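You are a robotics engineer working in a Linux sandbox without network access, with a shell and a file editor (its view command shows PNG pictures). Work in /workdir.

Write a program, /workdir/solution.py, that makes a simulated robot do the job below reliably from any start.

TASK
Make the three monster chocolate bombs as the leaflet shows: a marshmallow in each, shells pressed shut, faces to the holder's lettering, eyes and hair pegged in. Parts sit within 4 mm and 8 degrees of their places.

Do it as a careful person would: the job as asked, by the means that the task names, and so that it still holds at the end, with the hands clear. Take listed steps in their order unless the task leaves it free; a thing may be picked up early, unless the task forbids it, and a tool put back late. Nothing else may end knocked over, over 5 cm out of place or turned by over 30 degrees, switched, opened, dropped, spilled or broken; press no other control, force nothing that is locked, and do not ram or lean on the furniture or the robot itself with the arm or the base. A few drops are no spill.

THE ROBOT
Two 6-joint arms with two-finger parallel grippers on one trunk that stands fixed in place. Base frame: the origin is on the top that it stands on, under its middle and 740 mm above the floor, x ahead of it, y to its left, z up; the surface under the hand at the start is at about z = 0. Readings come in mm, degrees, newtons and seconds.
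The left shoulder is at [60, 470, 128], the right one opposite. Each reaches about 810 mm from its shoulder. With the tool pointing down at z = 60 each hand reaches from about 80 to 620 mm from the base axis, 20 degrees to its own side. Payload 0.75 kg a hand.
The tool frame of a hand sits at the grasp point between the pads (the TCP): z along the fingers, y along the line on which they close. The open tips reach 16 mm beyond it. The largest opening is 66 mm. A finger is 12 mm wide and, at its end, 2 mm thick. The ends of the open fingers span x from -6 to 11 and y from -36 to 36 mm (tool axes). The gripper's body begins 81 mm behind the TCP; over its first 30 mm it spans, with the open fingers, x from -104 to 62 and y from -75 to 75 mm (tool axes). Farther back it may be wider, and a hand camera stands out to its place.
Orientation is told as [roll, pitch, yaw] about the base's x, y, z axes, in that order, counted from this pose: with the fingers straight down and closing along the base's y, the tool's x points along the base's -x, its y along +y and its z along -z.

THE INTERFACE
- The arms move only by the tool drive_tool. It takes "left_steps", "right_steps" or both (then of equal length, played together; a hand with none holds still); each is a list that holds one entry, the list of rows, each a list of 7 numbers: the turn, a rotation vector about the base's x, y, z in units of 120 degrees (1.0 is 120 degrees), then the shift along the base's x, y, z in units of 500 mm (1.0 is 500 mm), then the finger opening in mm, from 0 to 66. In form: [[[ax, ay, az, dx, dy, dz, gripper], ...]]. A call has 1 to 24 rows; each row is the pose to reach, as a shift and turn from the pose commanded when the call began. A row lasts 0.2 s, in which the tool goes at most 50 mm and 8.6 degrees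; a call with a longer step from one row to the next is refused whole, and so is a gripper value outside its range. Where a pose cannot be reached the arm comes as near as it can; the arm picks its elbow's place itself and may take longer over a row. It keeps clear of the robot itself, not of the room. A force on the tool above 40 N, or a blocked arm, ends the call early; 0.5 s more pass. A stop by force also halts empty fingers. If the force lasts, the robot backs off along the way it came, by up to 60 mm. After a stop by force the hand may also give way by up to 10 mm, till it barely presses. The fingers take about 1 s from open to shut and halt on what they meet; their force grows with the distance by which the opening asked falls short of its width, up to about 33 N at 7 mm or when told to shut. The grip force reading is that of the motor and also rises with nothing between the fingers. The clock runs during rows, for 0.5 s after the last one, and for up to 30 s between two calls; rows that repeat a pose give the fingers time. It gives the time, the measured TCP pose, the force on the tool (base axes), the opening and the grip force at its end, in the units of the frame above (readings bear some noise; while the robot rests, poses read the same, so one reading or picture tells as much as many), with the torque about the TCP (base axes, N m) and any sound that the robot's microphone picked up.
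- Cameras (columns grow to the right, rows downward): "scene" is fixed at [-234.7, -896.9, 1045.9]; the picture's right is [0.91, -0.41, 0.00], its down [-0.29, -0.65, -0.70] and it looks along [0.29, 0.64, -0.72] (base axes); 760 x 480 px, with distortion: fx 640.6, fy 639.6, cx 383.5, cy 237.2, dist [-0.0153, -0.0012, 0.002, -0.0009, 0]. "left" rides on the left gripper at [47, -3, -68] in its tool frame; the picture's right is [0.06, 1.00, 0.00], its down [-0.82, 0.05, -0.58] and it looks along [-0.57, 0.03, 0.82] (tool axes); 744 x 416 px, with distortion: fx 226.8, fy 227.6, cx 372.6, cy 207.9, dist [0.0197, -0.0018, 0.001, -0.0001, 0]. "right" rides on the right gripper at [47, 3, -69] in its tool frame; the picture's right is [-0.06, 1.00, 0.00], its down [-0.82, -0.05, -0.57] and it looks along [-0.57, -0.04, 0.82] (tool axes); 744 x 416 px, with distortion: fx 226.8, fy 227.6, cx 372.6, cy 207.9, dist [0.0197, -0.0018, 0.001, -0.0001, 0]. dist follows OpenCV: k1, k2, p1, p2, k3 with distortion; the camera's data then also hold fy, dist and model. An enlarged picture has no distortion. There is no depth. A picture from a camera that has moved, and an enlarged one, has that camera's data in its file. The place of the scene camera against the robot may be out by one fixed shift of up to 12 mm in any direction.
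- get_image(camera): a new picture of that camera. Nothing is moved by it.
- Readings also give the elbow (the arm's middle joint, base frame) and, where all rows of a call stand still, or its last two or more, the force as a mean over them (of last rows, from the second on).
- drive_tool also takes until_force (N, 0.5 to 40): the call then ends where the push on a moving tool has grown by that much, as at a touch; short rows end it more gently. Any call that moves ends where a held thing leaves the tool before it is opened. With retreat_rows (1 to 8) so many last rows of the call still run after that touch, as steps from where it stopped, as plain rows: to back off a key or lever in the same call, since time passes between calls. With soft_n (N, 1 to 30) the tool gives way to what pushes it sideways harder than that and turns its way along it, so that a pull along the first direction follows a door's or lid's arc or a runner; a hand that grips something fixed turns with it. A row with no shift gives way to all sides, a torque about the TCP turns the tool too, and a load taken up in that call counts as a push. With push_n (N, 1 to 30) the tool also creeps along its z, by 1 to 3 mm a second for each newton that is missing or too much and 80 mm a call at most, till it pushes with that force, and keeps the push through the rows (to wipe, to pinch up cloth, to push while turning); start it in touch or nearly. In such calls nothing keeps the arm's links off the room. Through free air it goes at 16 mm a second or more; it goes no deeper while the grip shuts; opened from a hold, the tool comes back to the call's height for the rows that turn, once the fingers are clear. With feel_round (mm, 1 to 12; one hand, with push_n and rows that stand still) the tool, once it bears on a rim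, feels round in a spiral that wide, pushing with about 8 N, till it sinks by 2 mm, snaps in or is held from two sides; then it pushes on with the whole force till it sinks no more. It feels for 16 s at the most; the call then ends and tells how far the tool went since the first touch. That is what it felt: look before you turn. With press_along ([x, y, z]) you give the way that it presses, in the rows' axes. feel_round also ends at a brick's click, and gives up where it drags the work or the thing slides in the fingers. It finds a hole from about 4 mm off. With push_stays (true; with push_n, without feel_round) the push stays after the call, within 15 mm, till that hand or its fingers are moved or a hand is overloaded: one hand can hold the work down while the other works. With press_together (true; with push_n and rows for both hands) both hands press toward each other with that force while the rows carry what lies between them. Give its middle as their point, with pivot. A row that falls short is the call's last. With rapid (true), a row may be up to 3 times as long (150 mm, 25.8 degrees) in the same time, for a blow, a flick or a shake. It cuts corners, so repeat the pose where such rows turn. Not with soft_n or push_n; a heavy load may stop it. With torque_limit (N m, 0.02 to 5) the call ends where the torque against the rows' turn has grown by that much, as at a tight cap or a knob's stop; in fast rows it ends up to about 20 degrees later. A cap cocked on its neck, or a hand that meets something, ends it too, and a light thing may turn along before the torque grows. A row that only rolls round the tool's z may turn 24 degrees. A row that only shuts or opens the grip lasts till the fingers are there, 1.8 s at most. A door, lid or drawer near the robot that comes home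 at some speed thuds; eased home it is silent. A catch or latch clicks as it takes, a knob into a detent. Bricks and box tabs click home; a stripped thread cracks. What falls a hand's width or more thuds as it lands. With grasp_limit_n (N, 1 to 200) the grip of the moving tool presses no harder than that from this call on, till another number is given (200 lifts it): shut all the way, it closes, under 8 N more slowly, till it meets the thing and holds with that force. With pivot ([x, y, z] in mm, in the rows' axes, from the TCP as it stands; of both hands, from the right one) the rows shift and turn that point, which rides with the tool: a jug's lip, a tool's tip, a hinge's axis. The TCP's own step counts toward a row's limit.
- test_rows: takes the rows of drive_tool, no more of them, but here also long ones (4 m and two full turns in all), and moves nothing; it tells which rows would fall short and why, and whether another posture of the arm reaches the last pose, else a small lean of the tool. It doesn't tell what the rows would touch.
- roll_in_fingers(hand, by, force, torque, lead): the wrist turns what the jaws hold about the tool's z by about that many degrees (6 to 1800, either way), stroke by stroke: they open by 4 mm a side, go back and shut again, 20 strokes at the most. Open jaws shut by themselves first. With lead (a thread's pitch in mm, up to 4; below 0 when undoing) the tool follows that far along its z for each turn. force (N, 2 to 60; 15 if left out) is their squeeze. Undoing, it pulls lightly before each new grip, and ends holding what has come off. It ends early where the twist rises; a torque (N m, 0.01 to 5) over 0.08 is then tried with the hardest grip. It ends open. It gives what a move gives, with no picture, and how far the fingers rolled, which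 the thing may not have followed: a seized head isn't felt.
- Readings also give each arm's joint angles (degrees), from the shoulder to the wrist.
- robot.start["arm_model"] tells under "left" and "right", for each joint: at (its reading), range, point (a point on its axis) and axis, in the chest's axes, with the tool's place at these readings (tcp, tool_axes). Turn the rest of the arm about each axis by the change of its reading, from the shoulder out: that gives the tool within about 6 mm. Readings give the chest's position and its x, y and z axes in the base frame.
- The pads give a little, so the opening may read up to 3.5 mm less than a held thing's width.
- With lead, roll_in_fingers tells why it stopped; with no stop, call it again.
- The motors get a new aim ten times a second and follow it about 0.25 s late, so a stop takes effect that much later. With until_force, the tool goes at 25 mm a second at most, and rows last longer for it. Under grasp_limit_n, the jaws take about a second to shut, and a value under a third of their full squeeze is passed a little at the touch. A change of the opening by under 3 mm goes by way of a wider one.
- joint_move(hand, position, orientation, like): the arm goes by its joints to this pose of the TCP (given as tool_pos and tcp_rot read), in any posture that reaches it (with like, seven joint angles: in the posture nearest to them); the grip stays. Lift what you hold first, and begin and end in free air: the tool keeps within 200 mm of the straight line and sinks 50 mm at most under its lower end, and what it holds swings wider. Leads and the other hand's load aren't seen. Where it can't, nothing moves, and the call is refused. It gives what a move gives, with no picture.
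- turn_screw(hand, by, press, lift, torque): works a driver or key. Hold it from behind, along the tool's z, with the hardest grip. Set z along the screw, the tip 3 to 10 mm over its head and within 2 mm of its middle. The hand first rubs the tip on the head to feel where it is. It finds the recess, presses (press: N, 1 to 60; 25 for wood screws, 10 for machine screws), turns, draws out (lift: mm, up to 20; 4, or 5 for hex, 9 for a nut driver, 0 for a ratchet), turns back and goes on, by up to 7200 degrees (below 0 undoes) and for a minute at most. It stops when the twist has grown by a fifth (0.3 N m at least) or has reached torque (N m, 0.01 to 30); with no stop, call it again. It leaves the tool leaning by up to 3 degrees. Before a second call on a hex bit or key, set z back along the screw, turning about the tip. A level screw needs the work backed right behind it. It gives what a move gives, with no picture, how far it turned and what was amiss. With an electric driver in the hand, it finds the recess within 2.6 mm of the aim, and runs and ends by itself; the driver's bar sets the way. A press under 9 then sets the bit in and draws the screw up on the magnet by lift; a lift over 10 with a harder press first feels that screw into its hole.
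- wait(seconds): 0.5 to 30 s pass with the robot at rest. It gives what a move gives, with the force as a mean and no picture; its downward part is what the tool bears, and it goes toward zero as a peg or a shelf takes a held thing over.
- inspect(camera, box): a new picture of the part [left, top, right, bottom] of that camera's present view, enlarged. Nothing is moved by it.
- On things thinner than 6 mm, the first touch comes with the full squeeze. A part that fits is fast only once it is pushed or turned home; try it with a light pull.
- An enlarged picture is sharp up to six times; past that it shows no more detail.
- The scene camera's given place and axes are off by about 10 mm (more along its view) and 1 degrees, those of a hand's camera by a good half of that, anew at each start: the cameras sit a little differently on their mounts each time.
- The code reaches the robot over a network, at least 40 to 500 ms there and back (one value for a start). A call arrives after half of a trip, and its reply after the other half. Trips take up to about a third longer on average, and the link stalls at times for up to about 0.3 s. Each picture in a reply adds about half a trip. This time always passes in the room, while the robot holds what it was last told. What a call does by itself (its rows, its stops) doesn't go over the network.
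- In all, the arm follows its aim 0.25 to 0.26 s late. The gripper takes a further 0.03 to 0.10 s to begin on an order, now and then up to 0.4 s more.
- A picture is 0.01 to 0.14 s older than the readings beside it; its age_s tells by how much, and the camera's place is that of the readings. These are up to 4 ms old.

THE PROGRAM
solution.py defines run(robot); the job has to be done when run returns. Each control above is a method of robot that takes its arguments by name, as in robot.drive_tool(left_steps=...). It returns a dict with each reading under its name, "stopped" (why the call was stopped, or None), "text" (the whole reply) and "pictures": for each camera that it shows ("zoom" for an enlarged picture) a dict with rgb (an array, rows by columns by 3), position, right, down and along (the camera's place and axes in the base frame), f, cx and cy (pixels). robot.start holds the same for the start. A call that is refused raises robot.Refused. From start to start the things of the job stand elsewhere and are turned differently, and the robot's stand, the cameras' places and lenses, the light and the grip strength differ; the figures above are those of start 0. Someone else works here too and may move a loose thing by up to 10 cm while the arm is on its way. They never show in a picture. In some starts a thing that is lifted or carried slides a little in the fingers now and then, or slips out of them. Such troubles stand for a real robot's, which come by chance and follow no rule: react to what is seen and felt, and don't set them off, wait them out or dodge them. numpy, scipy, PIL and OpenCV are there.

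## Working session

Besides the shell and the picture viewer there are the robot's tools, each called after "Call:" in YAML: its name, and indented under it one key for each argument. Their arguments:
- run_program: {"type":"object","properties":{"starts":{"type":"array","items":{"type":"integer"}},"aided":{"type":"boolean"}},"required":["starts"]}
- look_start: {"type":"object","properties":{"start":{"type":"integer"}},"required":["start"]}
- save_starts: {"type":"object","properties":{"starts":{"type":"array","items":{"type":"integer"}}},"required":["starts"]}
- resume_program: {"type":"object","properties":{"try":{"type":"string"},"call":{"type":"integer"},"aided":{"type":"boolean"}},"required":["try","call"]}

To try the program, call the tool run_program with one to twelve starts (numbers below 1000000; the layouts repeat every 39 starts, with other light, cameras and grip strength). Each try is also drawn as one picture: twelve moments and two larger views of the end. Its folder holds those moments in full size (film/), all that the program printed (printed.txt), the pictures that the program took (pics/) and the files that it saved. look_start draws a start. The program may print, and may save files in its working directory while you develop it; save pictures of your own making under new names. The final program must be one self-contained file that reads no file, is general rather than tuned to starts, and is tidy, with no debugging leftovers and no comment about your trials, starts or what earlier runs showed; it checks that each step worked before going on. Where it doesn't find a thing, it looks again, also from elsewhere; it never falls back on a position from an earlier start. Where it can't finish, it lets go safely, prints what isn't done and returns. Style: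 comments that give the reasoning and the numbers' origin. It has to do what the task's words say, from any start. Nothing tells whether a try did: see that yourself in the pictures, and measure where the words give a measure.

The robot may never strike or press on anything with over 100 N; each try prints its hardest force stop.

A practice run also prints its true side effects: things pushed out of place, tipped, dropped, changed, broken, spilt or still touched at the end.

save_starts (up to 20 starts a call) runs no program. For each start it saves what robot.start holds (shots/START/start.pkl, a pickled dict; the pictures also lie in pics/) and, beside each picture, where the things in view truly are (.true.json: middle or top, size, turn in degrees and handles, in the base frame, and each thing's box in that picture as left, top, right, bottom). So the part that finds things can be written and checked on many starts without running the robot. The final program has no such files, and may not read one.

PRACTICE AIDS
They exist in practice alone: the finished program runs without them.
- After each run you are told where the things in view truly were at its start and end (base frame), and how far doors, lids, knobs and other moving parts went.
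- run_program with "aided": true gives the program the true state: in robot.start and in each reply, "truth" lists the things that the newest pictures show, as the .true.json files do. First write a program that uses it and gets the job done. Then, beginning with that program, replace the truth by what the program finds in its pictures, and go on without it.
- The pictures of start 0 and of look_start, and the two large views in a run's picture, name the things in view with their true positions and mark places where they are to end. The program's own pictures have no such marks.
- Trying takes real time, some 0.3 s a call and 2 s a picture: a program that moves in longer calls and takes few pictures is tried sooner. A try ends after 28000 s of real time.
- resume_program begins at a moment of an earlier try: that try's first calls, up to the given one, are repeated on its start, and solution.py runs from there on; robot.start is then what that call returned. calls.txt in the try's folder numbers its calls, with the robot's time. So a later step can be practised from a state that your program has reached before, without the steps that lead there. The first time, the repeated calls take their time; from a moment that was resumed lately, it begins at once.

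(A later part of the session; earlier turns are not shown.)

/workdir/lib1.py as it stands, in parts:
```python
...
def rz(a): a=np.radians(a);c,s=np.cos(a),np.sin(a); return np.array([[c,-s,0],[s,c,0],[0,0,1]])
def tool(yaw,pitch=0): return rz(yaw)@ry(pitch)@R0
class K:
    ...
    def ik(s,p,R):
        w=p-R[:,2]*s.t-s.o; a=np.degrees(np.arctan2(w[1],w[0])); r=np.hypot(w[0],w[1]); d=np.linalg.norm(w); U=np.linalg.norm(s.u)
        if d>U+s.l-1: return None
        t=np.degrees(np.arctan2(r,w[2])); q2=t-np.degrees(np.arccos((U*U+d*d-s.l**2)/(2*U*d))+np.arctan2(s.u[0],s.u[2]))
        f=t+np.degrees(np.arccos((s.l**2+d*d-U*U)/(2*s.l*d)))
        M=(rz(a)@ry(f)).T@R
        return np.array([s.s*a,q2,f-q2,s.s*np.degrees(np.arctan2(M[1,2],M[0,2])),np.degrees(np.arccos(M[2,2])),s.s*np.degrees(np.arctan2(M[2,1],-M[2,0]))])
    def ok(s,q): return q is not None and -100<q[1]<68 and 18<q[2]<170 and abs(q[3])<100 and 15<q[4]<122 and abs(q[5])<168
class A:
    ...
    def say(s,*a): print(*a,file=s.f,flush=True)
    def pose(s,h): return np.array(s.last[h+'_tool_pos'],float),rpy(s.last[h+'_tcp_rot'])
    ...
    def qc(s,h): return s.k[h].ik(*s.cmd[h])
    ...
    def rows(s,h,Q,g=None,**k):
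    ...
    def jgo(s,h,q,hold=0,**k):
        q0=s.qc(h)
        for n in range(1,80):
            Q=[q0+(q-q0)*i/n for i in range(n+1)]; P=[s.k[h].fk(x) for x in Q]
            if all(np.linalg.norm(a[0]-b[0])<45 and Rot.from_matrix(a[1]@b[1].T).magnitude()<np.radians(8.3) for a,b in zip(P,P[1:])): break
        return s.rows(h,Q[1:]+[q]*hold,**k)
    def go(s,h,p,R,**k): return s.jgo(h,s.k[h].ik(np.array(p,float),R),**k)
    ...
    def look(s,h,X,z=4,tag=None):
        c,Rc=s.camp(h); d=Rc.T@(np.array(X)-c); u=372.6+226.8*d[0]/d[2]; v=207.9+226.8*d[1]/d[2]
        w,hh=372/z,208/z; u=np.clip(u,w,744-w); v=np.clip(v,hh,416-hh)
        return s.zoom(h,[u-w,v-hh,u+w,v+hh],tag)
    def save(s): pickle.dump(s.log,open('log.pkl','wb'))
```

```bash
cd /workdir; cat fing.py; cat hold.py; cat hold2.py; cat hold3.py; cat t6.py; cat show.py sheet.py
```

```text
import pickle
from vis0 import *
from sheet import sheet
# finger outline model in the tool frame, y outward from the pad
def model(g):
    xb,zc,th,ax,ay,bx,by,yc=g   # tip edge from (xb,16) to (-6,zc)
    A=np.array([xb,th,16]);B=np.array([xb,0,16]);C=np.array([-6,yc,zc])
    A0=A+np.array([ax,ay,-1])*32; C0=C+np.array([bx,by,-1])*45
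    return [(A0,A,14),(A,B,2),(B,C,7),(C,C0,14)]
def pts(g,gap):
    X=[];T=[];S=[]
    for sg in (1,-1):
        for a,b,n in model(g):
            t=((np.arange(n)+1)/(n+1))[:,None]
            X.append((a+(b-a)*t+[0,gap/2,0])*[1,sg,1]);T.append(np.tile(unit(b-a)*[1,sg,1],(n,1)));S.append([sg]*n)
    return np.vstack(X),np.vstack(T),np.concatenate(S)
def nominal(h):
    sg=1 if h=='left' else -1
    return np.array([47,-2.85*sg,-68.25]),Rot.from_euler('xyz',[0,-35.1,-3.43*sg],degrees=True).as_matrix()@rz(90)
if __name__=='__main__':
    cams=[]
    for run in ['007_start36','007_start5']:
        L=pickle.load(open(f'runs/{run}/log.pkl','rb'))
        for h in('left','right'):
            cams.append((h,[(View(list(e['pics'].values())[0]),e['gap'][h]) for e in L if e['tag']=='finger' and e['kw']['camera']==h]))
    g=np.array([5,16,1.5,.25,.4,0.,.03,0]); x=np.r_[g,0,np.zeros(6*len(cams))]
    def proj(x,i,v,gap):
        c,R=nominal(cams[i][0]); m=x[9+6*i:15+6*i]; X,T,S=pts(x[:8],gap+x[8]); c=c+m[:3];R=rv(m[3:])@R
        u=v.pix((X-c)@R); t=unit(v.pix((X+T*.1-c)@R)-u); return u,t[:,::-1]*[-1,1]*S[:,None]
    for i,(h,V) in enumerate(cams):
        v,gap=V[0]; dark=cv2.morphologyEx((v.rgb.max(2)<.55*np.median(v.rgb[:100].max(2))).astype(np.uint8),cv2.MORPH_OPEN,np.ones((3,3)))
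        n,lab=cv2.connectedComponents(dark); tips=[]
        for col in (2,v.w-3):
            k=np.bincount(lab[200:,col][lab[200:,col]>0]).argmax(); yy,xx=np.nonzero(lab==k); j=np.argmin(yy+(-1 if col==2 else 1)*.5*xx); tips.append([xx[j],yy[j]])
        def f(m):
            c,R=nominal(h); return (v.pix((np.array([[5,-33,16],[5,33,16]])-c-m)@R)-tips).ravel()
        x[9+6*i:12+6*i]=least_squares(f,np.zeros(3)).x
    for half in (30,20,20,12,12,8,5,3,3):
        M=[]
        for i,(h,V) in enumerate(cams):
            for v,gap in V:
                u,n=proj(x,i,v,gap); d,s=edges(v.lum,v.valid,u,n,half); M.append((i,v,gap,u+d[:,None]*n,n,s>.04))
        def res(x):
            r=[((proj(x,i,v,gap)[0]-e)*n).sum(1)*w for i,v,gap,e,n,w in M]
            m=x[9:].reshape(-1,6)
            return np.concatenate(r+[m[:,3:].ravel()/.6*.3,m[:,:3].ravel()/6*.3])
        s=least_squares(res,x,loss='soft_l1',f_scale=half/6); x=s.x; print(half,x[:9].round(3).tolist(),np.median(abs(s.fun)))
    print(x[9:].reshape(-1,6))
    sheet([draw(v,[proj(x,i,v,gap)[0]]) for i,v,gap,*_ in M[:6]],'v/s1.png',3,.85)
import pickle,sys
from vis0 import *
from sheet import sheet
from fing import nominal
def finger_mask(v,c,R,gap,grow=2):
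    m=np.ones((v.h,v.w),np.uint8)
    side=np.array([[4.9,16],[-4.9,16],[-4.9-.363*75,-59],[30,-55],[26,-42],[19,-36],[14,-29]])
    for sg in (1,-1):
        P=[]
        for x,z in side:
            P+= [[x,sg*(gap/2+.103*(16-z)),z],[x,sg*(gap/2+1.43+.444*(16-z)),z]]
        P=np.array(P)
        for idx in ([0,1,2,3,4,5,12,13],[4,5,6,7,8,9,10,11,12,13]):
            D=(P[idx]-c)@R; u=v.pix(np.c_[D[:,:2],np.maximum(D[:,2],3)])
            cv2.fillConvexPoly(m,cv2.convexHull(np.clip(u,-4000,4000).astype(np.int32)),0)
    return cv2.erode(m,np.ones((2*grow+1,2*grow+1),np.uint8))
def holder_pts(g,cam):
    t,L,W,sx,cy,rr,rh,rf=g
    X=[];N=[];kind=[]
    for nx,ny in ((1,0),(-1,0),(0,1),(0,-1)):
        n=np.array([nx,ny,0.]); mid=n*[L/2,W/2,0]; along=np.array([-ny*(L/2-5),nx*(W/2-5),0])
        s=np.linspace(-1,1,30 if ny else 14)[:,None]
        near=(cam-mid)@n>0
        X.append(mid+s*along+[0,0,0 if near else t]);N.append(np.tile(along,(len(s),1))); kind+=[0]*len(s)
    a=np.linspace(0,2*np.pi,36,endpoint=False)
    for i in (-1,0,1):
        X.append(np.c_[i*sx+rr*np.cos(a),cy+rr*np.sin(a),rh+0*a]);N.append(np.c_[-np.sin(a),np.cos(a),0*a]);kind+=[1]*len(a)
    return np.vstack(X),unit(np.vstack(N)),np.array(kind)
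def pn(v,X,T,c,R):
    u=v.pix((X-c)@R); t=unit(v.pix((X+T*.1-c)@R)-u); return u,t[:,::-1]*[-1,1]
MOUNT={('007_start36','left'):[7.01,10.65,-9.96,-.09,.41,-.89],('007_start36','right'):[-1.94,5.47,-3.88,-.51,.07,.25],('007_start5','left'):[.78,3.2,.05,-.38,-.1,-.23],('007_start5','right'):[-1.92,2.82,-6.35,.34,-.5,-.17]}
G=np.array([12,260,100,80,8,26,28,18.])
def measure(v,c,R,half,g):
    X,T,kind=holder_pts(g,c); u,n=pn(v,X,T,c,R)
    d0,s0=edges(v.blue,v.valid,u,n,half); d1,s1=edges(-v.lum,v.valid,u,n,half)
    d=np.where(kind==0,d0,d1);s=np.where(kind==0,s0/.025,s1/.08)
    # rims only on the far side, where they stand against the plate
    return u+d[:,None]*n,n,(s>1)*np.where(kind==0,1,.3)*(((X-c)@R)[:,2]>20)
def fit(v,c,R,g,halves=(12,8,5,3,2)):
    for half in halves:
        e,n,w=measure(v,c,R,half,g); X,T,kind=holder_pts(g,c)
        f=lambda m:np.r_[((v.pix((X-c-m[:3])@(rv(m[3:])@R))-e)*n).sum(1)*w,m*.01]
        s=least_squares(f,np.zeros(6),loss='cauchy',f_scale=half/5); c=c+s.x[:3];R=rv(s.x[3:])@R
    return c,R,np.median(abs(s.fun[:-6][w>.5])),(w>.5).sum()
def coarse(v,c,R,g):
    b=cv2.GaussianBlur(v.blue,(0,0),3); gx=cv2.Sobel(b,cv2.CV_32F,1,0)*v.valid;gy=cv2.Sobel(b,cv2.CV_32F,0,1)*v.valid
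    X,T,kind=holder_pts(g,c); X=X[kind==0];T=T[kind==0]; best=(-1,)
    for a in range(-6,7,2):
      for dx in range(-30,31,4):
        for dy in range(-30,31,4):
            c2=c+[dx,dy,0];R2=rz(a)@R; u,n=pn(v,X,T,c2,R2); ins=(u[:,0]>0)&(u[:,0]<v.w)&(u[:,1]>0)&(u[:,1]<v.h)
            s=(np.clip(sample(gx,u[None])[0]*n[:,0]+sample(gy,u[None])[0]*n[:,1],-.2,.2)*ins).sum()
            if s>best[0]: best=(s,c2,R2)
    return best[1:]
if __name__=='__main__':
    out=[];ims=[]
    for run,H,yaw in [('007_start36',[357,-11,12],100),('007_start5',[290,8,12],-90)]:
        L=pickle.load(open(f'runs/{run}/log.pkl','rb')); H=np.array(H,float); RH=rz(yaw)
        for e in L:
            if e['tag']!='holder': continue
            h=e['kw']['camera']; v=View(e['pics'][h]); c0,R0=nominal(h); m=np.array(MOUNT[run,h]); cm=c0+m[:3]+[1.1,0,0];Rm=rv(m[3:])@R0
            v.valid&=finger_mask(v,cm,Rm,66,3)
            p,Rt=K(h).fk(e['q'][h]); c=RH.T@(p+Rt@cm-H);R=RH.T@Rt@Rm
            c,R=coarse(v,c,R,G); c,R,err,n=fit(v,c,R,G)
            out.append(dict(run=run,h=h,v=v,c=c,R=R,err=err,n=n,q=e['q'][h],qc=e['qc'][h],H=H,RH=RH,cm=cm,Rm=Rm))
            Rtrue=RH@R@Rm.T; ptrue=H+RH@c-Rtrue@cm
            if len(out)%6==0:
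                print(run,h,e['q'][h].round(),round(err,2),n,ptrue-p,Rot.from_matrix(Rtrue@Rt.T).as_rotvec(degrees=True))
                X,T,kind=holder_pts(G,c); im=draw(v,[pn(v,X,T,c,R)[0]]); im[v.valid==0]//=2; ims.append(im[:300,60:680])
    pickle.dump(out,open('v/hold.pkl','wb')); sheet(ims[:12],'v/s1.png',3,1)
import pickle
from hold import *
D=pickle.load(open('v/hold.pkl','rb'))
g=np.array([12,260,100,80,4,29,28,18.])
for rnd in range(5):
    M=[]
    for d in D:
        d['c'],d['R'],d['err'],d['n']=fit(d['v'],d['c'],d['R'],g,(10,6,4,3) if rnd<3 else (3,2))
        M.append(measure(d['v'],d['c'],d['R'],4 if rnd<3 else 3,g))
    # geometry by Schur complement over per-view poses
    free=[0,2,3,4,5,6]; Hs=np.zeros((6,6));bs=np.zeros(6)
    for d,(e,n,w) in zip(D,M):
        def f(x):
            gg=g.copy();gg[free]+=x[6:]; X=holder_pts(gg,d['c'])[0]
            return ((d['v'].pix((X-d['c']-x[:3])@(rv(x[3:6])@d['R']))-e)*n).sum(1)*w
        r=f(np.zeros(12));J=np.array([(f(np.eye(12)[i]*.01)-r)/.01 for i in range(12)]).T
        W=1/(1+(r/.5)**2);A=J.T@(J*W[:,None])+np.eye(12)*1e-4;b=J.T@(r*W)
        S=A[6:,:6]@np.linalg.inv(A[:6,:6]);Hs+=A[6:,6:]-S@A[:6,6:];bs+=b[6:]-S@b[:6]
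    g[free]-=np.linalg.solve(Hs,bs); print(g)
pickle.dump((D,g),open('v/hold2.pkl','wb'))
# rectified top view
d=D[10]; xs,ys=np.meshgrid(np.arange(-140,140,.25),np.arange(60,-60,-.25))
acc=[]
for d in D:
    v=d['v'];u=v.pix((np.dstack([xs,ys,xs*0+g[0]])-d['c'])@d['R']); ok=(sample(v.valid.astype(np.float32),u)>.9)
    if d['n']>70: acc.append(np.where(ok[...,None],sample(v.rgb.astype(np.float32),u)/np.median(v.rgb[v.valid>0])*120,np.nan))
im=np.nanmedian(acc,0); cv2.imwrite('v/s1.png',np.clip(im[...,::-1],0,255).astype(np.uint8))
import pickle
from hold import *
D,g=pickle.load(open('v/hold2.pkl','rb'))
def chain(h,q):
    k=K(h);s=k.s; A=rz(s*q[0]);U=A@ry(q[1]);F=A@ry(q[1]+q[2]);W=F@rz(s*q[3]);R=W@ry(q[4])@rz(s*q[5])
    el=k.o+U@k.u; wr=el+F[:,2]*300
    P=np.array([k.o,k.o,el,wr,wr,wr]);Ax=np.array([[0,0,s],A[:,1],A[:,1],s*F[:,2],W[:,1],s*R[:,2]])
    ms=[(.8,k.o+U@k.u*.7,2),(.85,el+F[:,2]*170,3),(.9,wr+R[:,2]*75+R[:,0]*-15,6)]
    return np.array([sum(np.cross(c-P[j],[0,0,-9.81*m])@Ax[j] for m,c,last in ms if j<last)/1000 for j in range(6)])
for key in MOUNT:
    S=[d for d in D if (d['run'],d['h'])==key and d['n']>50]; h=key[1];k=K(h)
    tau=np.array([chain(h,d['q']) for d in S]); lag=np.array([d['qc']-d['q'] for d in S])
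    def res(x,use):
        r=[]
        for d,t,l in zip(S,tau,lag):
            p,R=k.fk(d['q']+x[:6]+('k' in use)*x[6:12]*t+('b' in use)*x[24:30]*np.tanh(t/.05))
            c=p+R@(d['cm']+x[12:15]);Rc=R@rv(x[15:18])@d['Rm']
            RH=rv(x[21:24]*[0,0,1])@d['RH'];ct=d['H']+x[18:21]*[1,1,0]+RH@d['c'];Rt=RH@d['R']
            e=Rot.from_matrix(Rt@Rc.T).as_rotvec(degrees=True)
            r.append(np.r_[ct-c+np.cross(np.radians(e),d['H']-ct),e*2])
        return np.r_[np.ravel(r),x[:6]/4,x[6:12]/2,x[12:15]/4,x[15:18]/.5,x[18:24]/.4,x[24:30]]
    for use in ('','k','kb'):
        s=least_squares(res,np.zeros(30),args=(use,),loss='soft_l1',f_scale=1); r=s.fun[:-30].reshape(-1,6)/[1,1,1,2,2,2]
        print(key,use,len(S),'med',np.median(abs(r),0),'dq',s.x[:6],'k',s.x[6:12],'m',s.x[12:18],s.x[24:30] if 'b' in use else '')
import pickle,numpy as np,sys
from vis0 import *
def chain(h,q):
    k=K(h);s=k.s; A=rz(s*q[0]);U=A@ry(q[1]);F=A@ry(q[1]+q[2]);W=F@rz(s*q[3]);R=W@ry(q[4])@rz(s*q[5])
    el=k.o+U@k.u; wr=el+F[:,2]*300; tcp=wr+R[:,2]*199.85
    P=np.array([k.o,k.o,el,wr,wr,wr]);Ax=np.array([[0,0,s],A[:,1],A[:,1],s*F[:,2],W[:,1],s*R[:,2]])
    ms=[(.8,k.o+U@k.u*.7,2),(.85,el+F[:,2]*170,3),(.9,wr+R[:,2]*75+R[:,0]*-15,6)]
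    return np.array([sum(np.cross(c-P[j],[0,0,-9.81*m])@Ax[j] for m,c,last in ms if j<last)/1000 for j in range(6)]),np.c_[np.cross(Ax,tcp-P)/1000,Ax]
for run in ['007_start36','007_start5']:
    L=pickle.load(open(f'runs/{run}/log.pkl','rb'))
    for h in ('left','right'):
        k=K(h);E=[e for e in L if h+'_steps' in e['kw']]
        tau=np.array([chain(h,e['q'][h])[1]@np.r_[e['r'][h+'_contact_force'],e['r'][h+'_ft_torque']] for e in E])
        lag=np.array([e['qc'][h]-e['q'][h] for e in E]); fr=np.array([e['tag']=='fric' for e in E]); idx=np.nonzero(fr)[0]
        for I in (idx[:25],idx[25:]):
            print(run,h,'Nm/rad',np.array([np.polyfit(lag[I,j],-tau[I,j],1)[0]*57.3 for j in range(6)]).round(),'corr',np.array([np.corrcoef(lag[I,j],-tau[I,j])[0,1] for j in range(6)]),'tau sd',tau[I].std(0))
        # sag + friction + constant command offset
        use=[i for i in range(1,len(E)) if len(E[i]['kw'][h+'_steps'][0])<24 and len(E[i]['kw'][h+'_steps'][0])>0]
        G=np.array([chain(h,e['q'][h])[0] for e in E])
        def res(x):
            r=[]
            for i in use:
                e=E[i]; p,R=k.fk(e['qc'][h]); qc=k.ik(p+x[:3],R@rv(x[3:6]))
                if qc is None: qc=e['qc'][h]
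                q0=E[i-1]['q'][h]; mid=qc+x[6:12]*G[i]; w=x[12:18]+x[18:24]*abs(G[i])
                r.append(np.clip(q0,mid-w,mid+w)-e['q'][h])
            return np.r_[np.ravel(r),x[6:12]*.3,x[18:24]*.5]
        s=least_squares(res,np.r_[np.zeros(12),.2,.7,.5,.2,.2,.2,np.zeros(6)],loss='soft_l1',f_scale=.2)
        print('   off',s.x[:6],'sag',s.x[6:12],'w',s.x[12:18],'wl',s.x[18:24],'sd',1.48*np.median(abs(s.fun[:-12].reshape(-1,6)),0))
print(G[idx[0]],G[idx[-1]])
import json,sys
for s in map(int,sys.argv[1:]):
    T={}
    for c in ['scene','left','right']:
        for t in json.load(open(f'shots/{s}/pics/000_{c}.true.json'))['things']: T[(t['name'],tuple(t['centre']))]=t
    print(s,'; '.join(f"{t['name'].replace('pegged candy ','').replace('large ','').replace(' shell','')} {[int(x) for x in t['centre']]} y{t['yaw']:.0f} t{t['tilt']}" for t in T.values()))
import sys,cv2,numpy as np
def sheet(paths,out,cols=2,scale=1.0,labels=None):
    ims=[]
    for i,p in enumerate(paths):
        im=cv2.imread(p) if isinstance(p,str) else p
        im=cv2.resize(im,None,fx=scale,fy=scale,interpolation=cv2.INTER_AREA if scale<1 else cv2.INTER_CUBIC)
        lab=labels[i] if labels else (p[-30:] if isinstance(p,str) else str(i))
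        cv2.putText(im,str(lab),(4,14),0,0.45,(0,255,255),1)
        ims.append(im)
    h=max(i.shape[0] for i in ims);w=max(i.shape[1] for i in ims)
    rows=(len(ims)+cols-1)//cols
    S=np.zeros((rows*h,cols*w,3),np.uint8)
    for i,im in enumerate(ims):
        S[i//cols*h:i//cols*h+im.shape[0],i%cols*w:i%cols*w+im.shape[1]]=im
    cv2.imwrite(out,S)
if __name__=='__main__':
    sheet(sys.argv[4:],sys.argv[1],int(sys.argv[2]),float(sys.argv[3]))
```

View /workdir/start0/pics/000_scene.png

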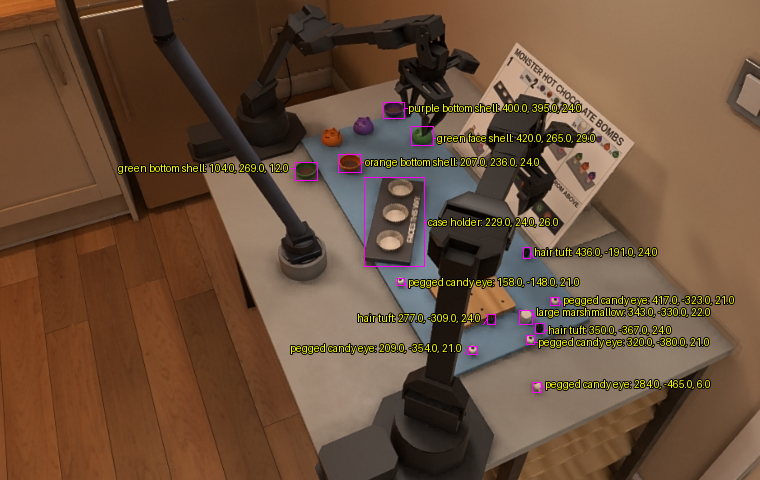

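```bash
cd /workdir; python show.py 9 0 3; ls runs/005_start9/pics runs/006_start2/pics runs/004_start9/pics | head -120; cat shots/9/pics/000_left.true.json | head -60
```

```text
9 case holder [272, 20, 26] y95 t0; green bottom [249, 315, 24] y-60 t0; marshmallow [360, -325, 22] y-61 t0; eye [173, -131, 21] y64 t0; eye [169, -70, 21] y-70 t0; hair tuft [343, -150, 24] y5 t0; orange bottom [387, 137, 24] y-91 t0; marshmallow [437, -316, 22] y72 t0; eye [199, -371, 21] y-89 t0; eye [113, 102, 9] y47 t0; hair tuft [120, -5, 12] y8 t0; purple bottom [106, 255, 12] y-2 t0; marshmallow [448, -108, 22] y-168 t0; eye [369, 45, 21] y-159 t0; eye [176, -229, 21] y54 t0; hair tuft [380, -90, 24] y-97 t0
0 case holder [229, 24, 26] y56 t0; green bottom [104, 269, 12] y124 t0; marshmallow [430, 8, 22] y68 t0; eye [438, -52, 21] y-71 t0; eye [417, -323, 21] y-25 t0; hair tuft [436, -191, 24] y165 t0; orange bottom [207, 236, 24] y-179 t0; eye [284, -465, 6] y28 t52; eye [209, -354, 21] y-117 t0; hair tuft [277, -309, 24] y57 t0; purple bottom [400, 395, 24] y53 t0; marshmallow [343, -330, 22] y-158 t0; eye [320, -380, 21] y92 t0; eye [158, -148, 21] y177 t0; hair tuft [350, -367, 24] y-159 t0; green face [420, 265, 29] y88 t0
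3 case holder [313, -13, 26] y-95 t0; green bottom [167, -2, 24] y-88 t0; marshmallow [170, -343, 22] y23 t0; eye [230, -13, 21] y69 t0; eye [397, -109, 21] y131 t0; hair tuft [179, -247, 24] y-94 t0; orange bottom [323, 190, 24] y-50 t0; marshmallow [154, -159, 22] y179 t0; eye [252, -446, 7] y3 t90; eye [403, -30, 21] y143 t0; hair tuft [107, -58, 12] y34 t180; purple bottom [155, 172, 24] y143 t0; marshmallow [455, -146, 22] y151 t0; eye [321, -154, 21] y-147 t180; eye [192, -303, 21] y36 t0; hair tuft [478, -339, 12] y110 t0
runs/004_start9/pics:
000_left.json
000_left.png
000_right.json
000_right.png
000_scene.json
000_scene.png
001_zoom.json
001_zoom.png
002_zoom.json
002_zoom.png
003_zoom.json
003_zoom.png
004_zoom.json
004_zoom.png
005_zoom.json
005_zoom.png

runs/005_start9/pics:
000_left.json
000_left.png
000_right.json
000_right.png
000_scene.json
000_scene.png
004_left.json
004_left.png
005_zoom.json
005_zoom.png
010_left.json
010_left.png
011_zoom.json
011_zoom.png
013_zoom.json
013_zoom.png
016_zoom.json
016_zoom.png
018_zoom.json
018_zoom.png

runs/006_start2/pics:
000_left.json
000_left.png
000_right.json
000_right.png
000_scene.json
000_scene.png
006_zoom.json
006_zoom.png
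009_zoom.json
009_zoom.png
015_zoom.json
015_zoom.png
019_zoom.json
019_zoom.png
025_zoom.json
025_zoom.png
028_zoom.json
028_zoom.png
034_zoom.json
034_zoom.png
037_zoom.json
037_zoom.png
043_zoom.json
043_zoom.png
047_zoom.json
047_zoom.png
053_zoom.json
053_zoom.png
{"time_s": 0.0, "things": [{"name": "case holder", "centre": [272.0, 20.0, 26.0], "size": [260.0, 100.0, 28.0], "yaw": 95.0, "tilt": 0, "foot_top_z": [12.0, 40.0], "box": [72, -4, 174, 1]}, {"name": "green bottom shell", "centre": [249.0, 315.0, 24.0], "size": [55.0, 55.0, 23.0], "yaw": -60.0, "tilt": 0, "foot_top_z": [12.0, 35.0]}, {"name": "large marshmallow", "centre": [360.0, -325.0, 22.0], "size": [22.0, 22.0, 20.0], "yaw": -61.0, "tilt": 0, "foot_top_z": [12.0, 32.0]}, {"name": "pegged candy eye", "centre": [173.0, -131.0, 21.0], "size": [15.0, 15.0, 18.0], "yaw": 64.0, "tilt": 0, "foot_top_z": [12.0, 30.0]}, {"name": "pegged candy eye", "centre": [169.0, -70.0, 21.0], "size": [15.0, 15.0, 18.0], "yaw": -70.0, "tilt": 0, "foot_top_z": [12.0, 30.0]}, {"name": "hair tuft", "centre": [343.0, -150.0, 24.0], "size": [15.0, 15.0, 23.0], "yaw": 5.0, "tilt": 0, "foot_top_z": [12.0, 35.0]}, {"name": "orange bottom shell", "centre": [387.0, 137.0, 24.0], "size": [55.0, 55.0, 23.0], "yaw": -91.0, "tilt": 0, "foot_top_z": [12.0, 35.0], "box": [141, 61, 205, 120]}, {"name": "large marshmallow", "centre": [437.0, -316.0, 22.0], "size": [22.0, 22.0, 20.0], "yaw": 72.0, "tilt": 0, "foot_top_z": [12.0, 32.0]}, {"name": "pegged candy eye", "centre": [199.0, -371.0, 21.0], "size": [15.0, 15.0, 18.0], "yaw": -89.0, "tilt": 0, "foot_top_z": [12.0, 30.0]}, {"name": "pegged candy eye", "centre": [113.0, 102.0, 9.0], "size": [15.0, 15.0, 18.0], "yaw": 47.0, "tilt": 0, "foot_top_z": [0.0, 18.0]}, {"name": "hair tuft", "centre":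 [120.0, -5.0, 12.0], "size": [15.0, 15.0, 23.0], "yaw": 8.0, "tilt": 0, "foot_top_z": [0.0, 23.0]}, {"name": "purple bottom shell", "centre": [106.0, 255.0, 12.0], "size": [55.0, 55.0, 23.0], "yaw": -2.0, "tilt": 0, "foot_top_z": [0.0, 23.0]}, {"name": "large marshmallow", "centre": [448.0, -108.0, 22.0], "size": [22.0, 22.0, 20.0], "yaw": -168.0, "tilt": 0, "foot_top_z": [12.0, 32.0]}, {"name": "pegged candy eye", "centre": [369.0, 45.0, 21.0], "size": [15.0, 15.0, 18.0], "yaw": -159.0, "tilt": 0, "foot_top_z": [12.0, 30.0], "box": [62, 49, 88, 68]}, {"name": "pegged candy eye", "centre": [176.0, -229.0, 21.0], "size": [15.0, 15.0, 18.0], "yaw": 54.0, "tilt": 0, "foot_top_z": [12.0, 30.0]}, {"name": "hair tuft", "centre": [380.0, -90.0, 24.0], "size": [15.0, 15.0, 23.0], "yaw": -97.0, "tilt": 0, "foot_top_z": [12.0, 35.0]}]}
```

```bash
cd /workdir; python sheet.py v/s1.png 2 0.9 runs/005_start9/pics/0{05,11,13,16,18}_zoom.png runs/005_start9/pics/010_left.png; python sheet.py v/s2.png 3 0.7 runs/006_start2/pics/*_zoom.png;  python sheet.py v/s3.png 2 0.9 runs/004_start9/pics/00[1-4]_zoom.png
```

```text
(no output)
```

View /workdir/v/s1.png

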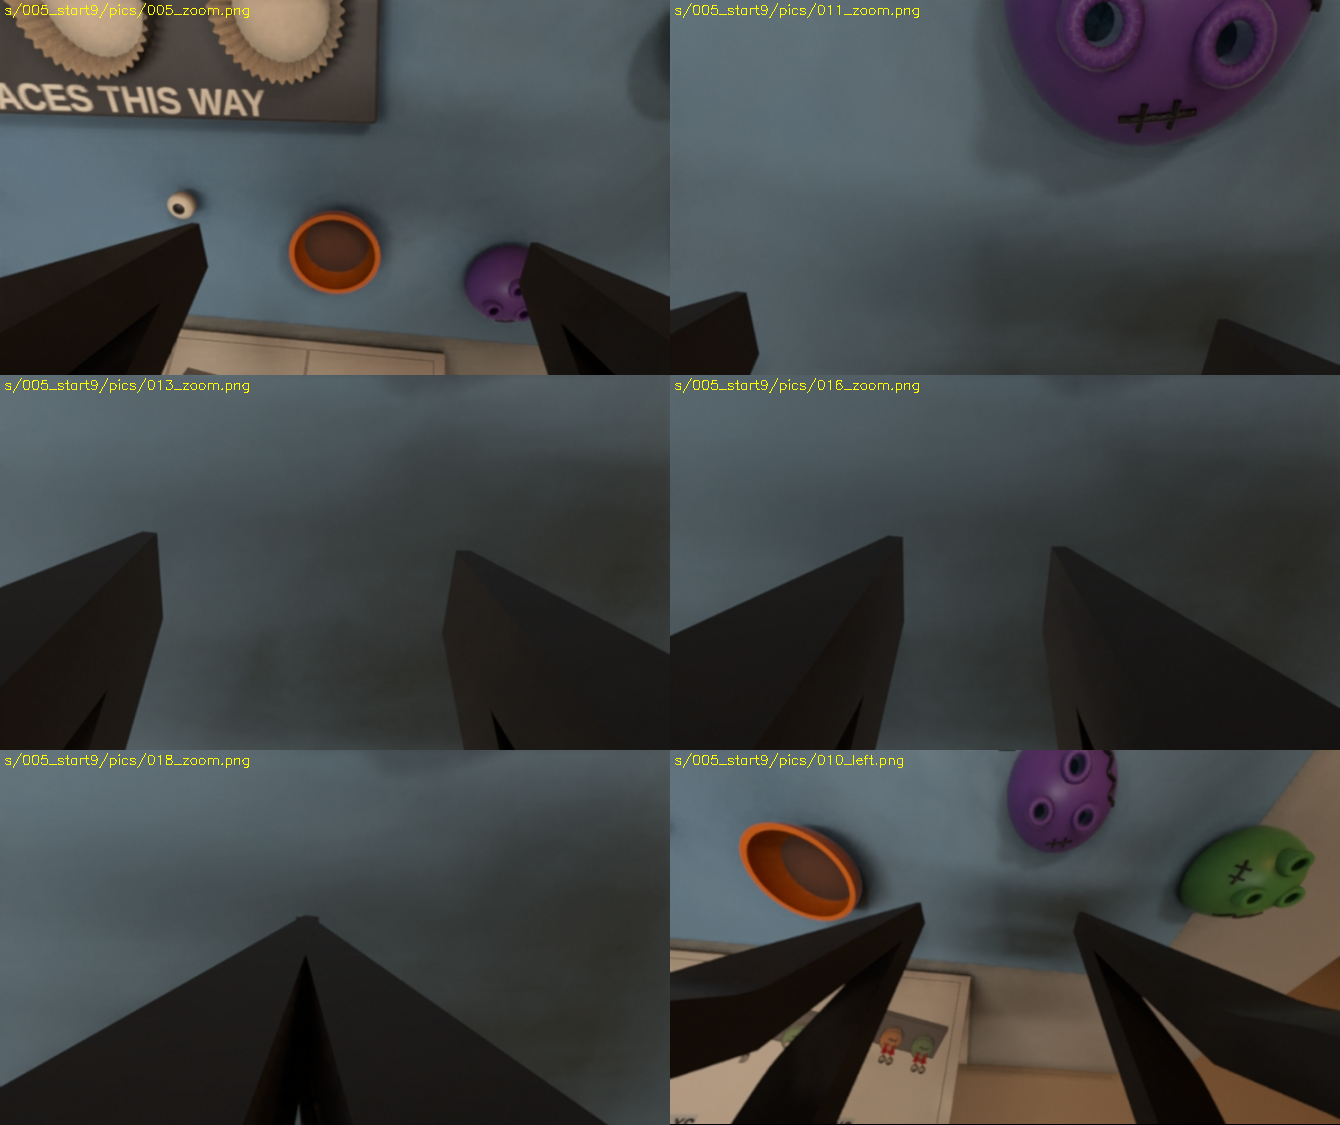

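View /workdir/v/s2.png

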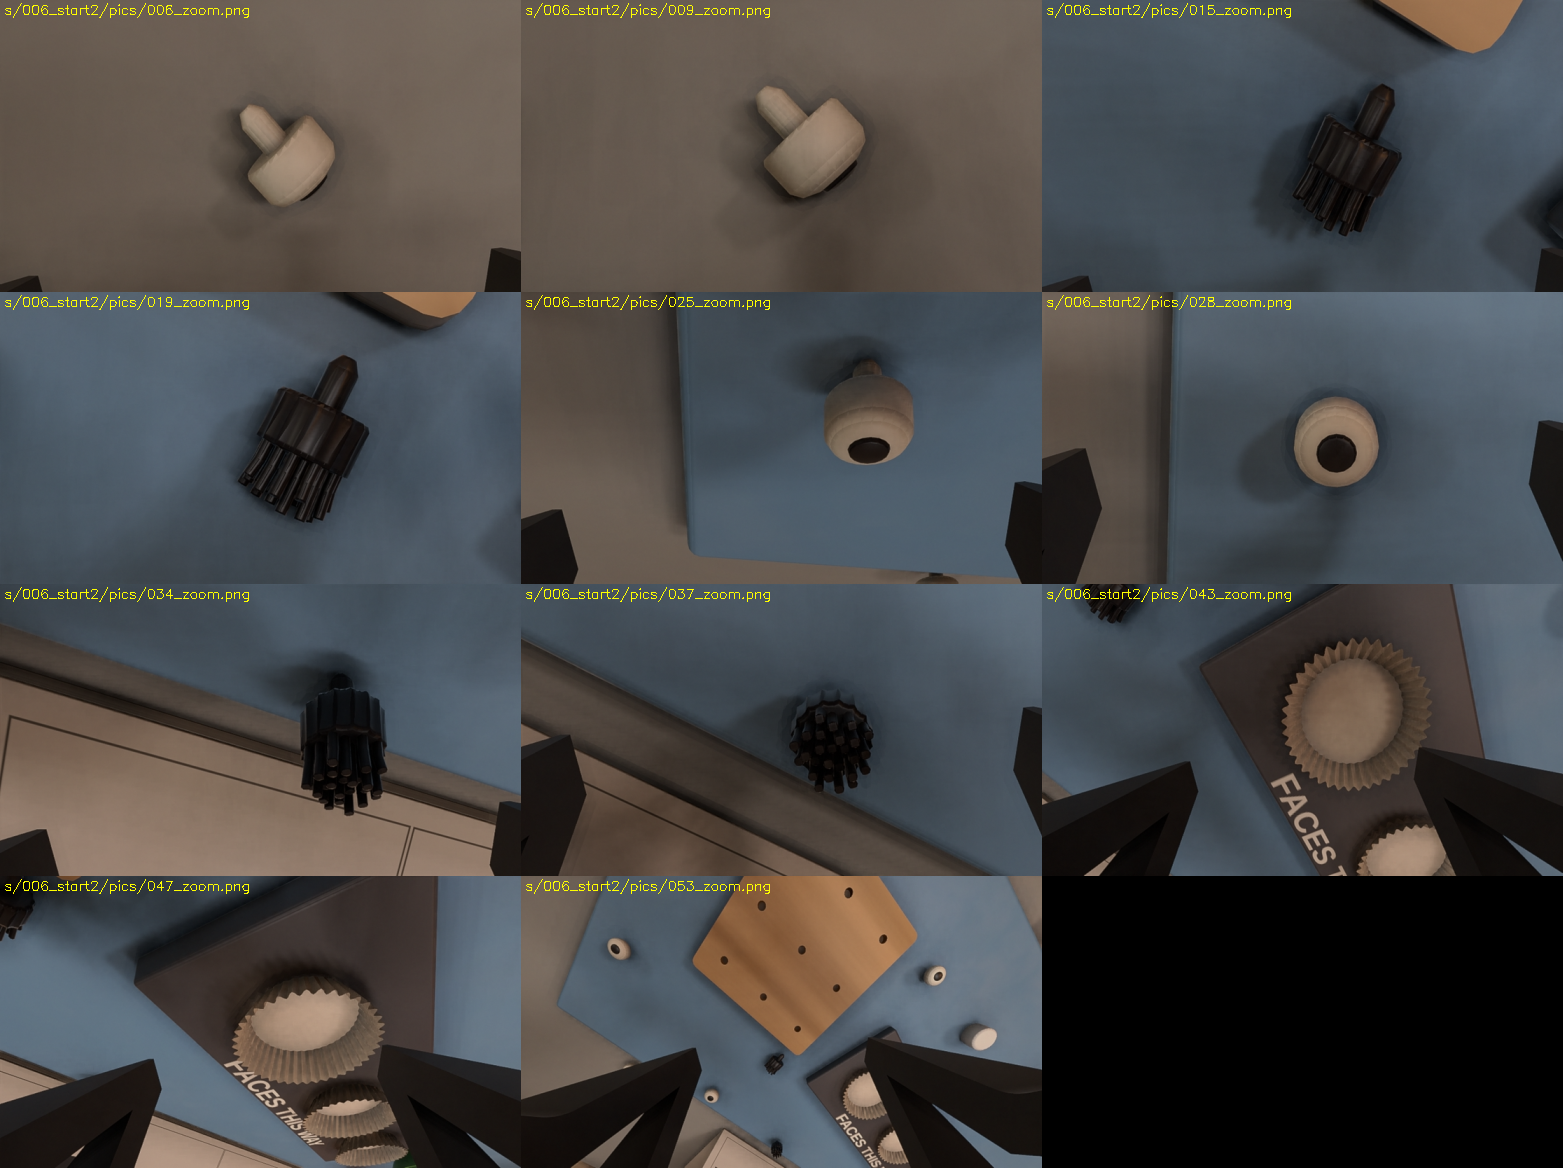

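View /workdir/v/s3.png

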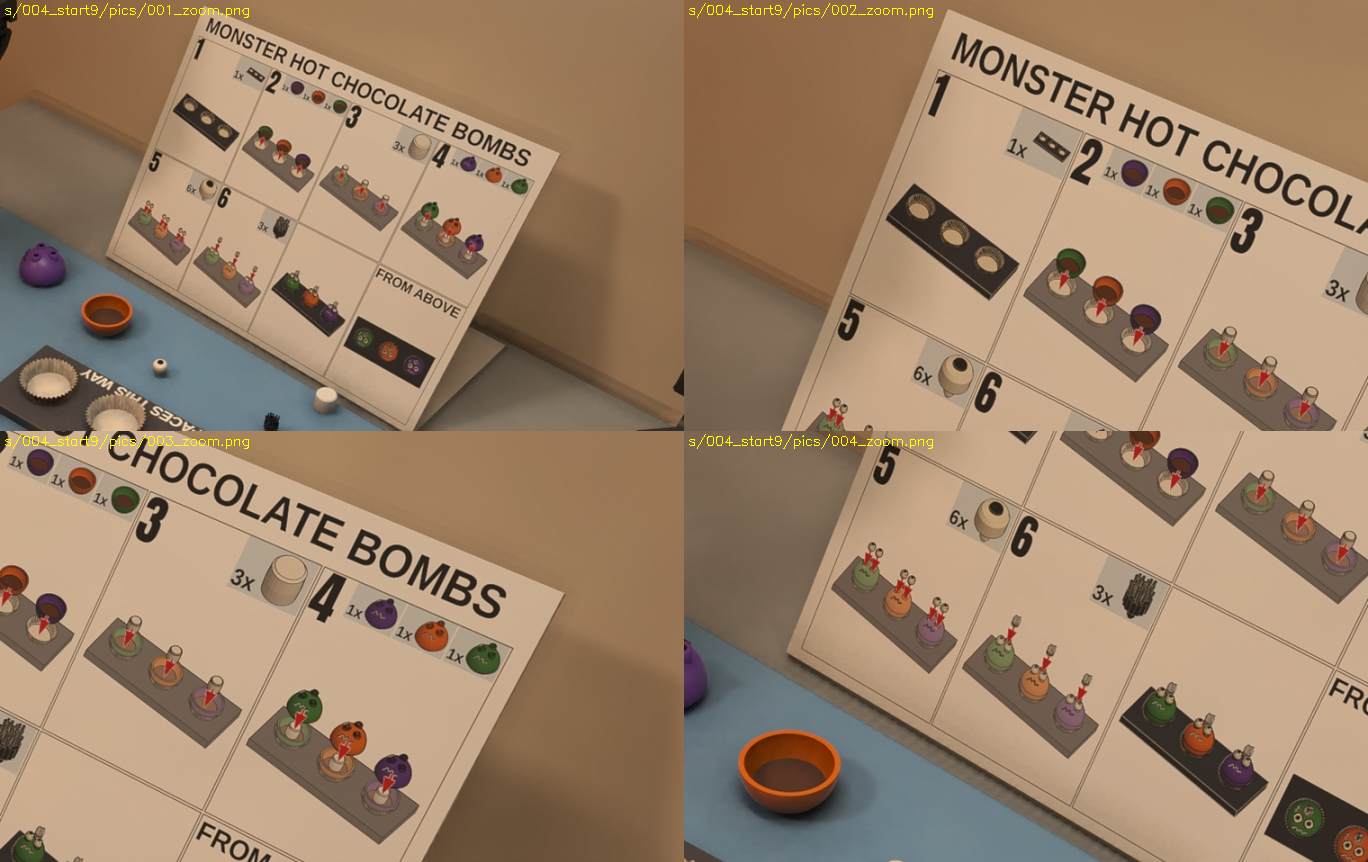

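```bash
cd /workdir; cat > body.py <<'EOF'
def view(a,h,X,yaw,pitch,off,z,tag):
    R=tool(yaw,pitch); p=np.array(X)+rz(yaw)@off
    q=a.k[h].ik(p,R)
    if not a.k[h].ok(q): a.say('unreach',X,yaw,pitch); return
    p0,Rc=a.pose(h)
    if p0[2]<120:
        a.go(h,[p0[0],p0[1],130],Rc)
    a.go(h,[p[0],p[1],max(p[2],130)],R); a.jgo(h,q,hold=1)
    a.look(h,X,z,tag)
def run(robot):
    a=A(robot); h='left'
    a.go('right',[260,-400,230],tool(0))
    a.go(h,[300,20,120],tool(-50),hold=3)
    q0=a.qc(h)
    w=np.array([.6,1.2,1.2,.4,.4,.4])
    for i in range(6):
        a.jgo(h,q0+(1.5 if i%2 else -1.5))
        a.jgo(h,q0+w*1.2)
        a.rows(h,[q0+x*w for x in (1.2,0,-1,-1,0,.8,.8,-.6,-.6,.4,.4,-.2,-.2,0)]); a.say('dither',a.q(h)-q0,a.last[h+'_tool_pos'])
    T=robot.start['truth']
    B=[t['centre'] for t in T if 'orange bottom' in t['name']][0]
    for yaw,pitch,off in [(-20,0,[10,0,70]),(-20,25,[0,0,55]),(-20,-40,[-50,0,50])]: view(a,h,B,yaw,pitch,off,2,'bowl')
    for F in ([410,238,30],[366,345,30]):
        for yaw,pitch,off in [(-20,0,[10,0,70]),(-20,30,[0,0,55]),(-20,-42,[-50,0,45]),(70,0,[0,0,55]),(-110,0,[0,0,55]),(-90,-35,[-40,0,50])]: view(a,h,F,yaw,pitch,off,2,'face')
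    a.save()
EOF
cat lib1.py body.py > solution.py
```

```text
(no output)
```

Call:
run_program:
  starts: [9]
  aided: true

```text
start 9: the program ran to its end; ended at 101 s after 76 calls; force stops 0; side effects: none; picture: runs/010_start9/film.png
truly, at the start (base frame, mm): case holder middle [272.0, 20.0, 26.0], turned 95.0 degrees; green bottom shell middle [249.0, 315.0, 24.0], turned -60.0 degrees; large marshmallow middle [360.0, -325.0, 22.0], turned -61.0 degrees; pegged candy eye middle [173.0, -131.0, 21.0], turned 64.0 degrees; pegged candy eye middle [169.0, -70.0, 21.0], turned -70.0 degrees; hair tuft middle [343.0, -150.0, 24.0], turned 5.0 degrees; orange bottom shell middle [387.0, 137.0, 24.0], turned -91.0 degrees; large marshmallow middle [437.0, -316.0, 22.0], turned 72.0 degrees; pegged candy eye middle [199.0, -371.0, 21.0], turned -89.0 degrees; pegged candy eye middle [113.0, 102.0, 9.0], turned 47.0 degrees; hair tuft middle [120.0, -5.0, 12.0], turned 8.0 degrees; purple bottom shell middle [106.0, 255.0, 12.0], turned -2.0 degrees; large marshmallow middle [448.0, -108.0, 22.0], turned -168.0 degrees; pegged candy eye middle [369.0, 45.0, 21.0], turned -159.0 degrees; pegged candy eye middle [176.0, -229.0, 21.0], turned 54.0 degrees; hair tuft middle [380.0, -90.0, 24.0], turned -97.0 degrees
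truly, at the end (base frame, mm): case holder middle [272.0, 20.0, 26.0], turned 95.0 degrees; green bottom shell middle [249.0, 315.0, 24.0], turned -60.0 degrees; large marshmallow middle [360.0, -325.0, 22.0], turned -61.0 degrees; pegged candy eye middle [173.0, -131.0, 21.0], turned 64.0 degrees; pegged candy eye middle [169.0, -70.0, 21.0], turned -70.0 degrees; hair tuft middle [343.0, -150.0, 24.0], turned 5.0 degrees; orange bottom shell middle [387.0, 137.0, 24.0], turned -91.0 degrees; large marshmallow middle [437.0, -316.0, 22.0], turned 72.0 degrees; pegged candy eye middle [199.0, -371.0, 21.0], turned -89.0 degrees; pegged candy eye middle [113.0, 102.0, 9.0], turned 47.0 degrees; hair tuft middle [120.0, -5.0, 12.0], turned 8.0 degrees; purple bottom shell middle [106.0, 255.0, 12.0], turned -2.0 degrees; large marshmallow middle [448.0, -108.0, 22.0], turned -168.0 degrees; pegged candy eye middle [369.0, 45.0, 21.0], turned -159.0 degrees; pegged candy eye middle [176.0, -229.0, 21.0], turned 54.0 degrees; hair tuft middle [380.0, -90.0, 24.0], turned -97.0 degrees
```

```bash
cd /workdir; cat runs/010_start9/notes.txt; ls runs/010_start9/pics/*zoom.png | wc -l; python sheet.py v/s1.png 3 0.75 runs/010_start9/pics/*_zoom.png
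```

```text
dither [-0.18 -0.02  1.23  0.36 -0.47 -0.02] [298.7, 23.1, 113.8]
dither [ 0.04  0.43  1.19  0.05 -0.91 -0.16] [298.7, 21.3, 110.0]
dither [ 0.04  0.34  0.85  0.02 -0.58 -0.16] [298.9, 21.1, 112.6]
dither [-0.3   0.11  1.66  0.15 -0.58 -0.11] [299.6, 25.2, 110.4]
dither [-0.2   0.54  0.79  0.34 -0.68 -0.24] [300.1, 21.1, 111.1]
dither [-0.07  0.44  0.8   0.22 -0.68 -0.29] [299.4, 20.8, 111.9]
unreach [366, 345, 30] -20 -42
14
```

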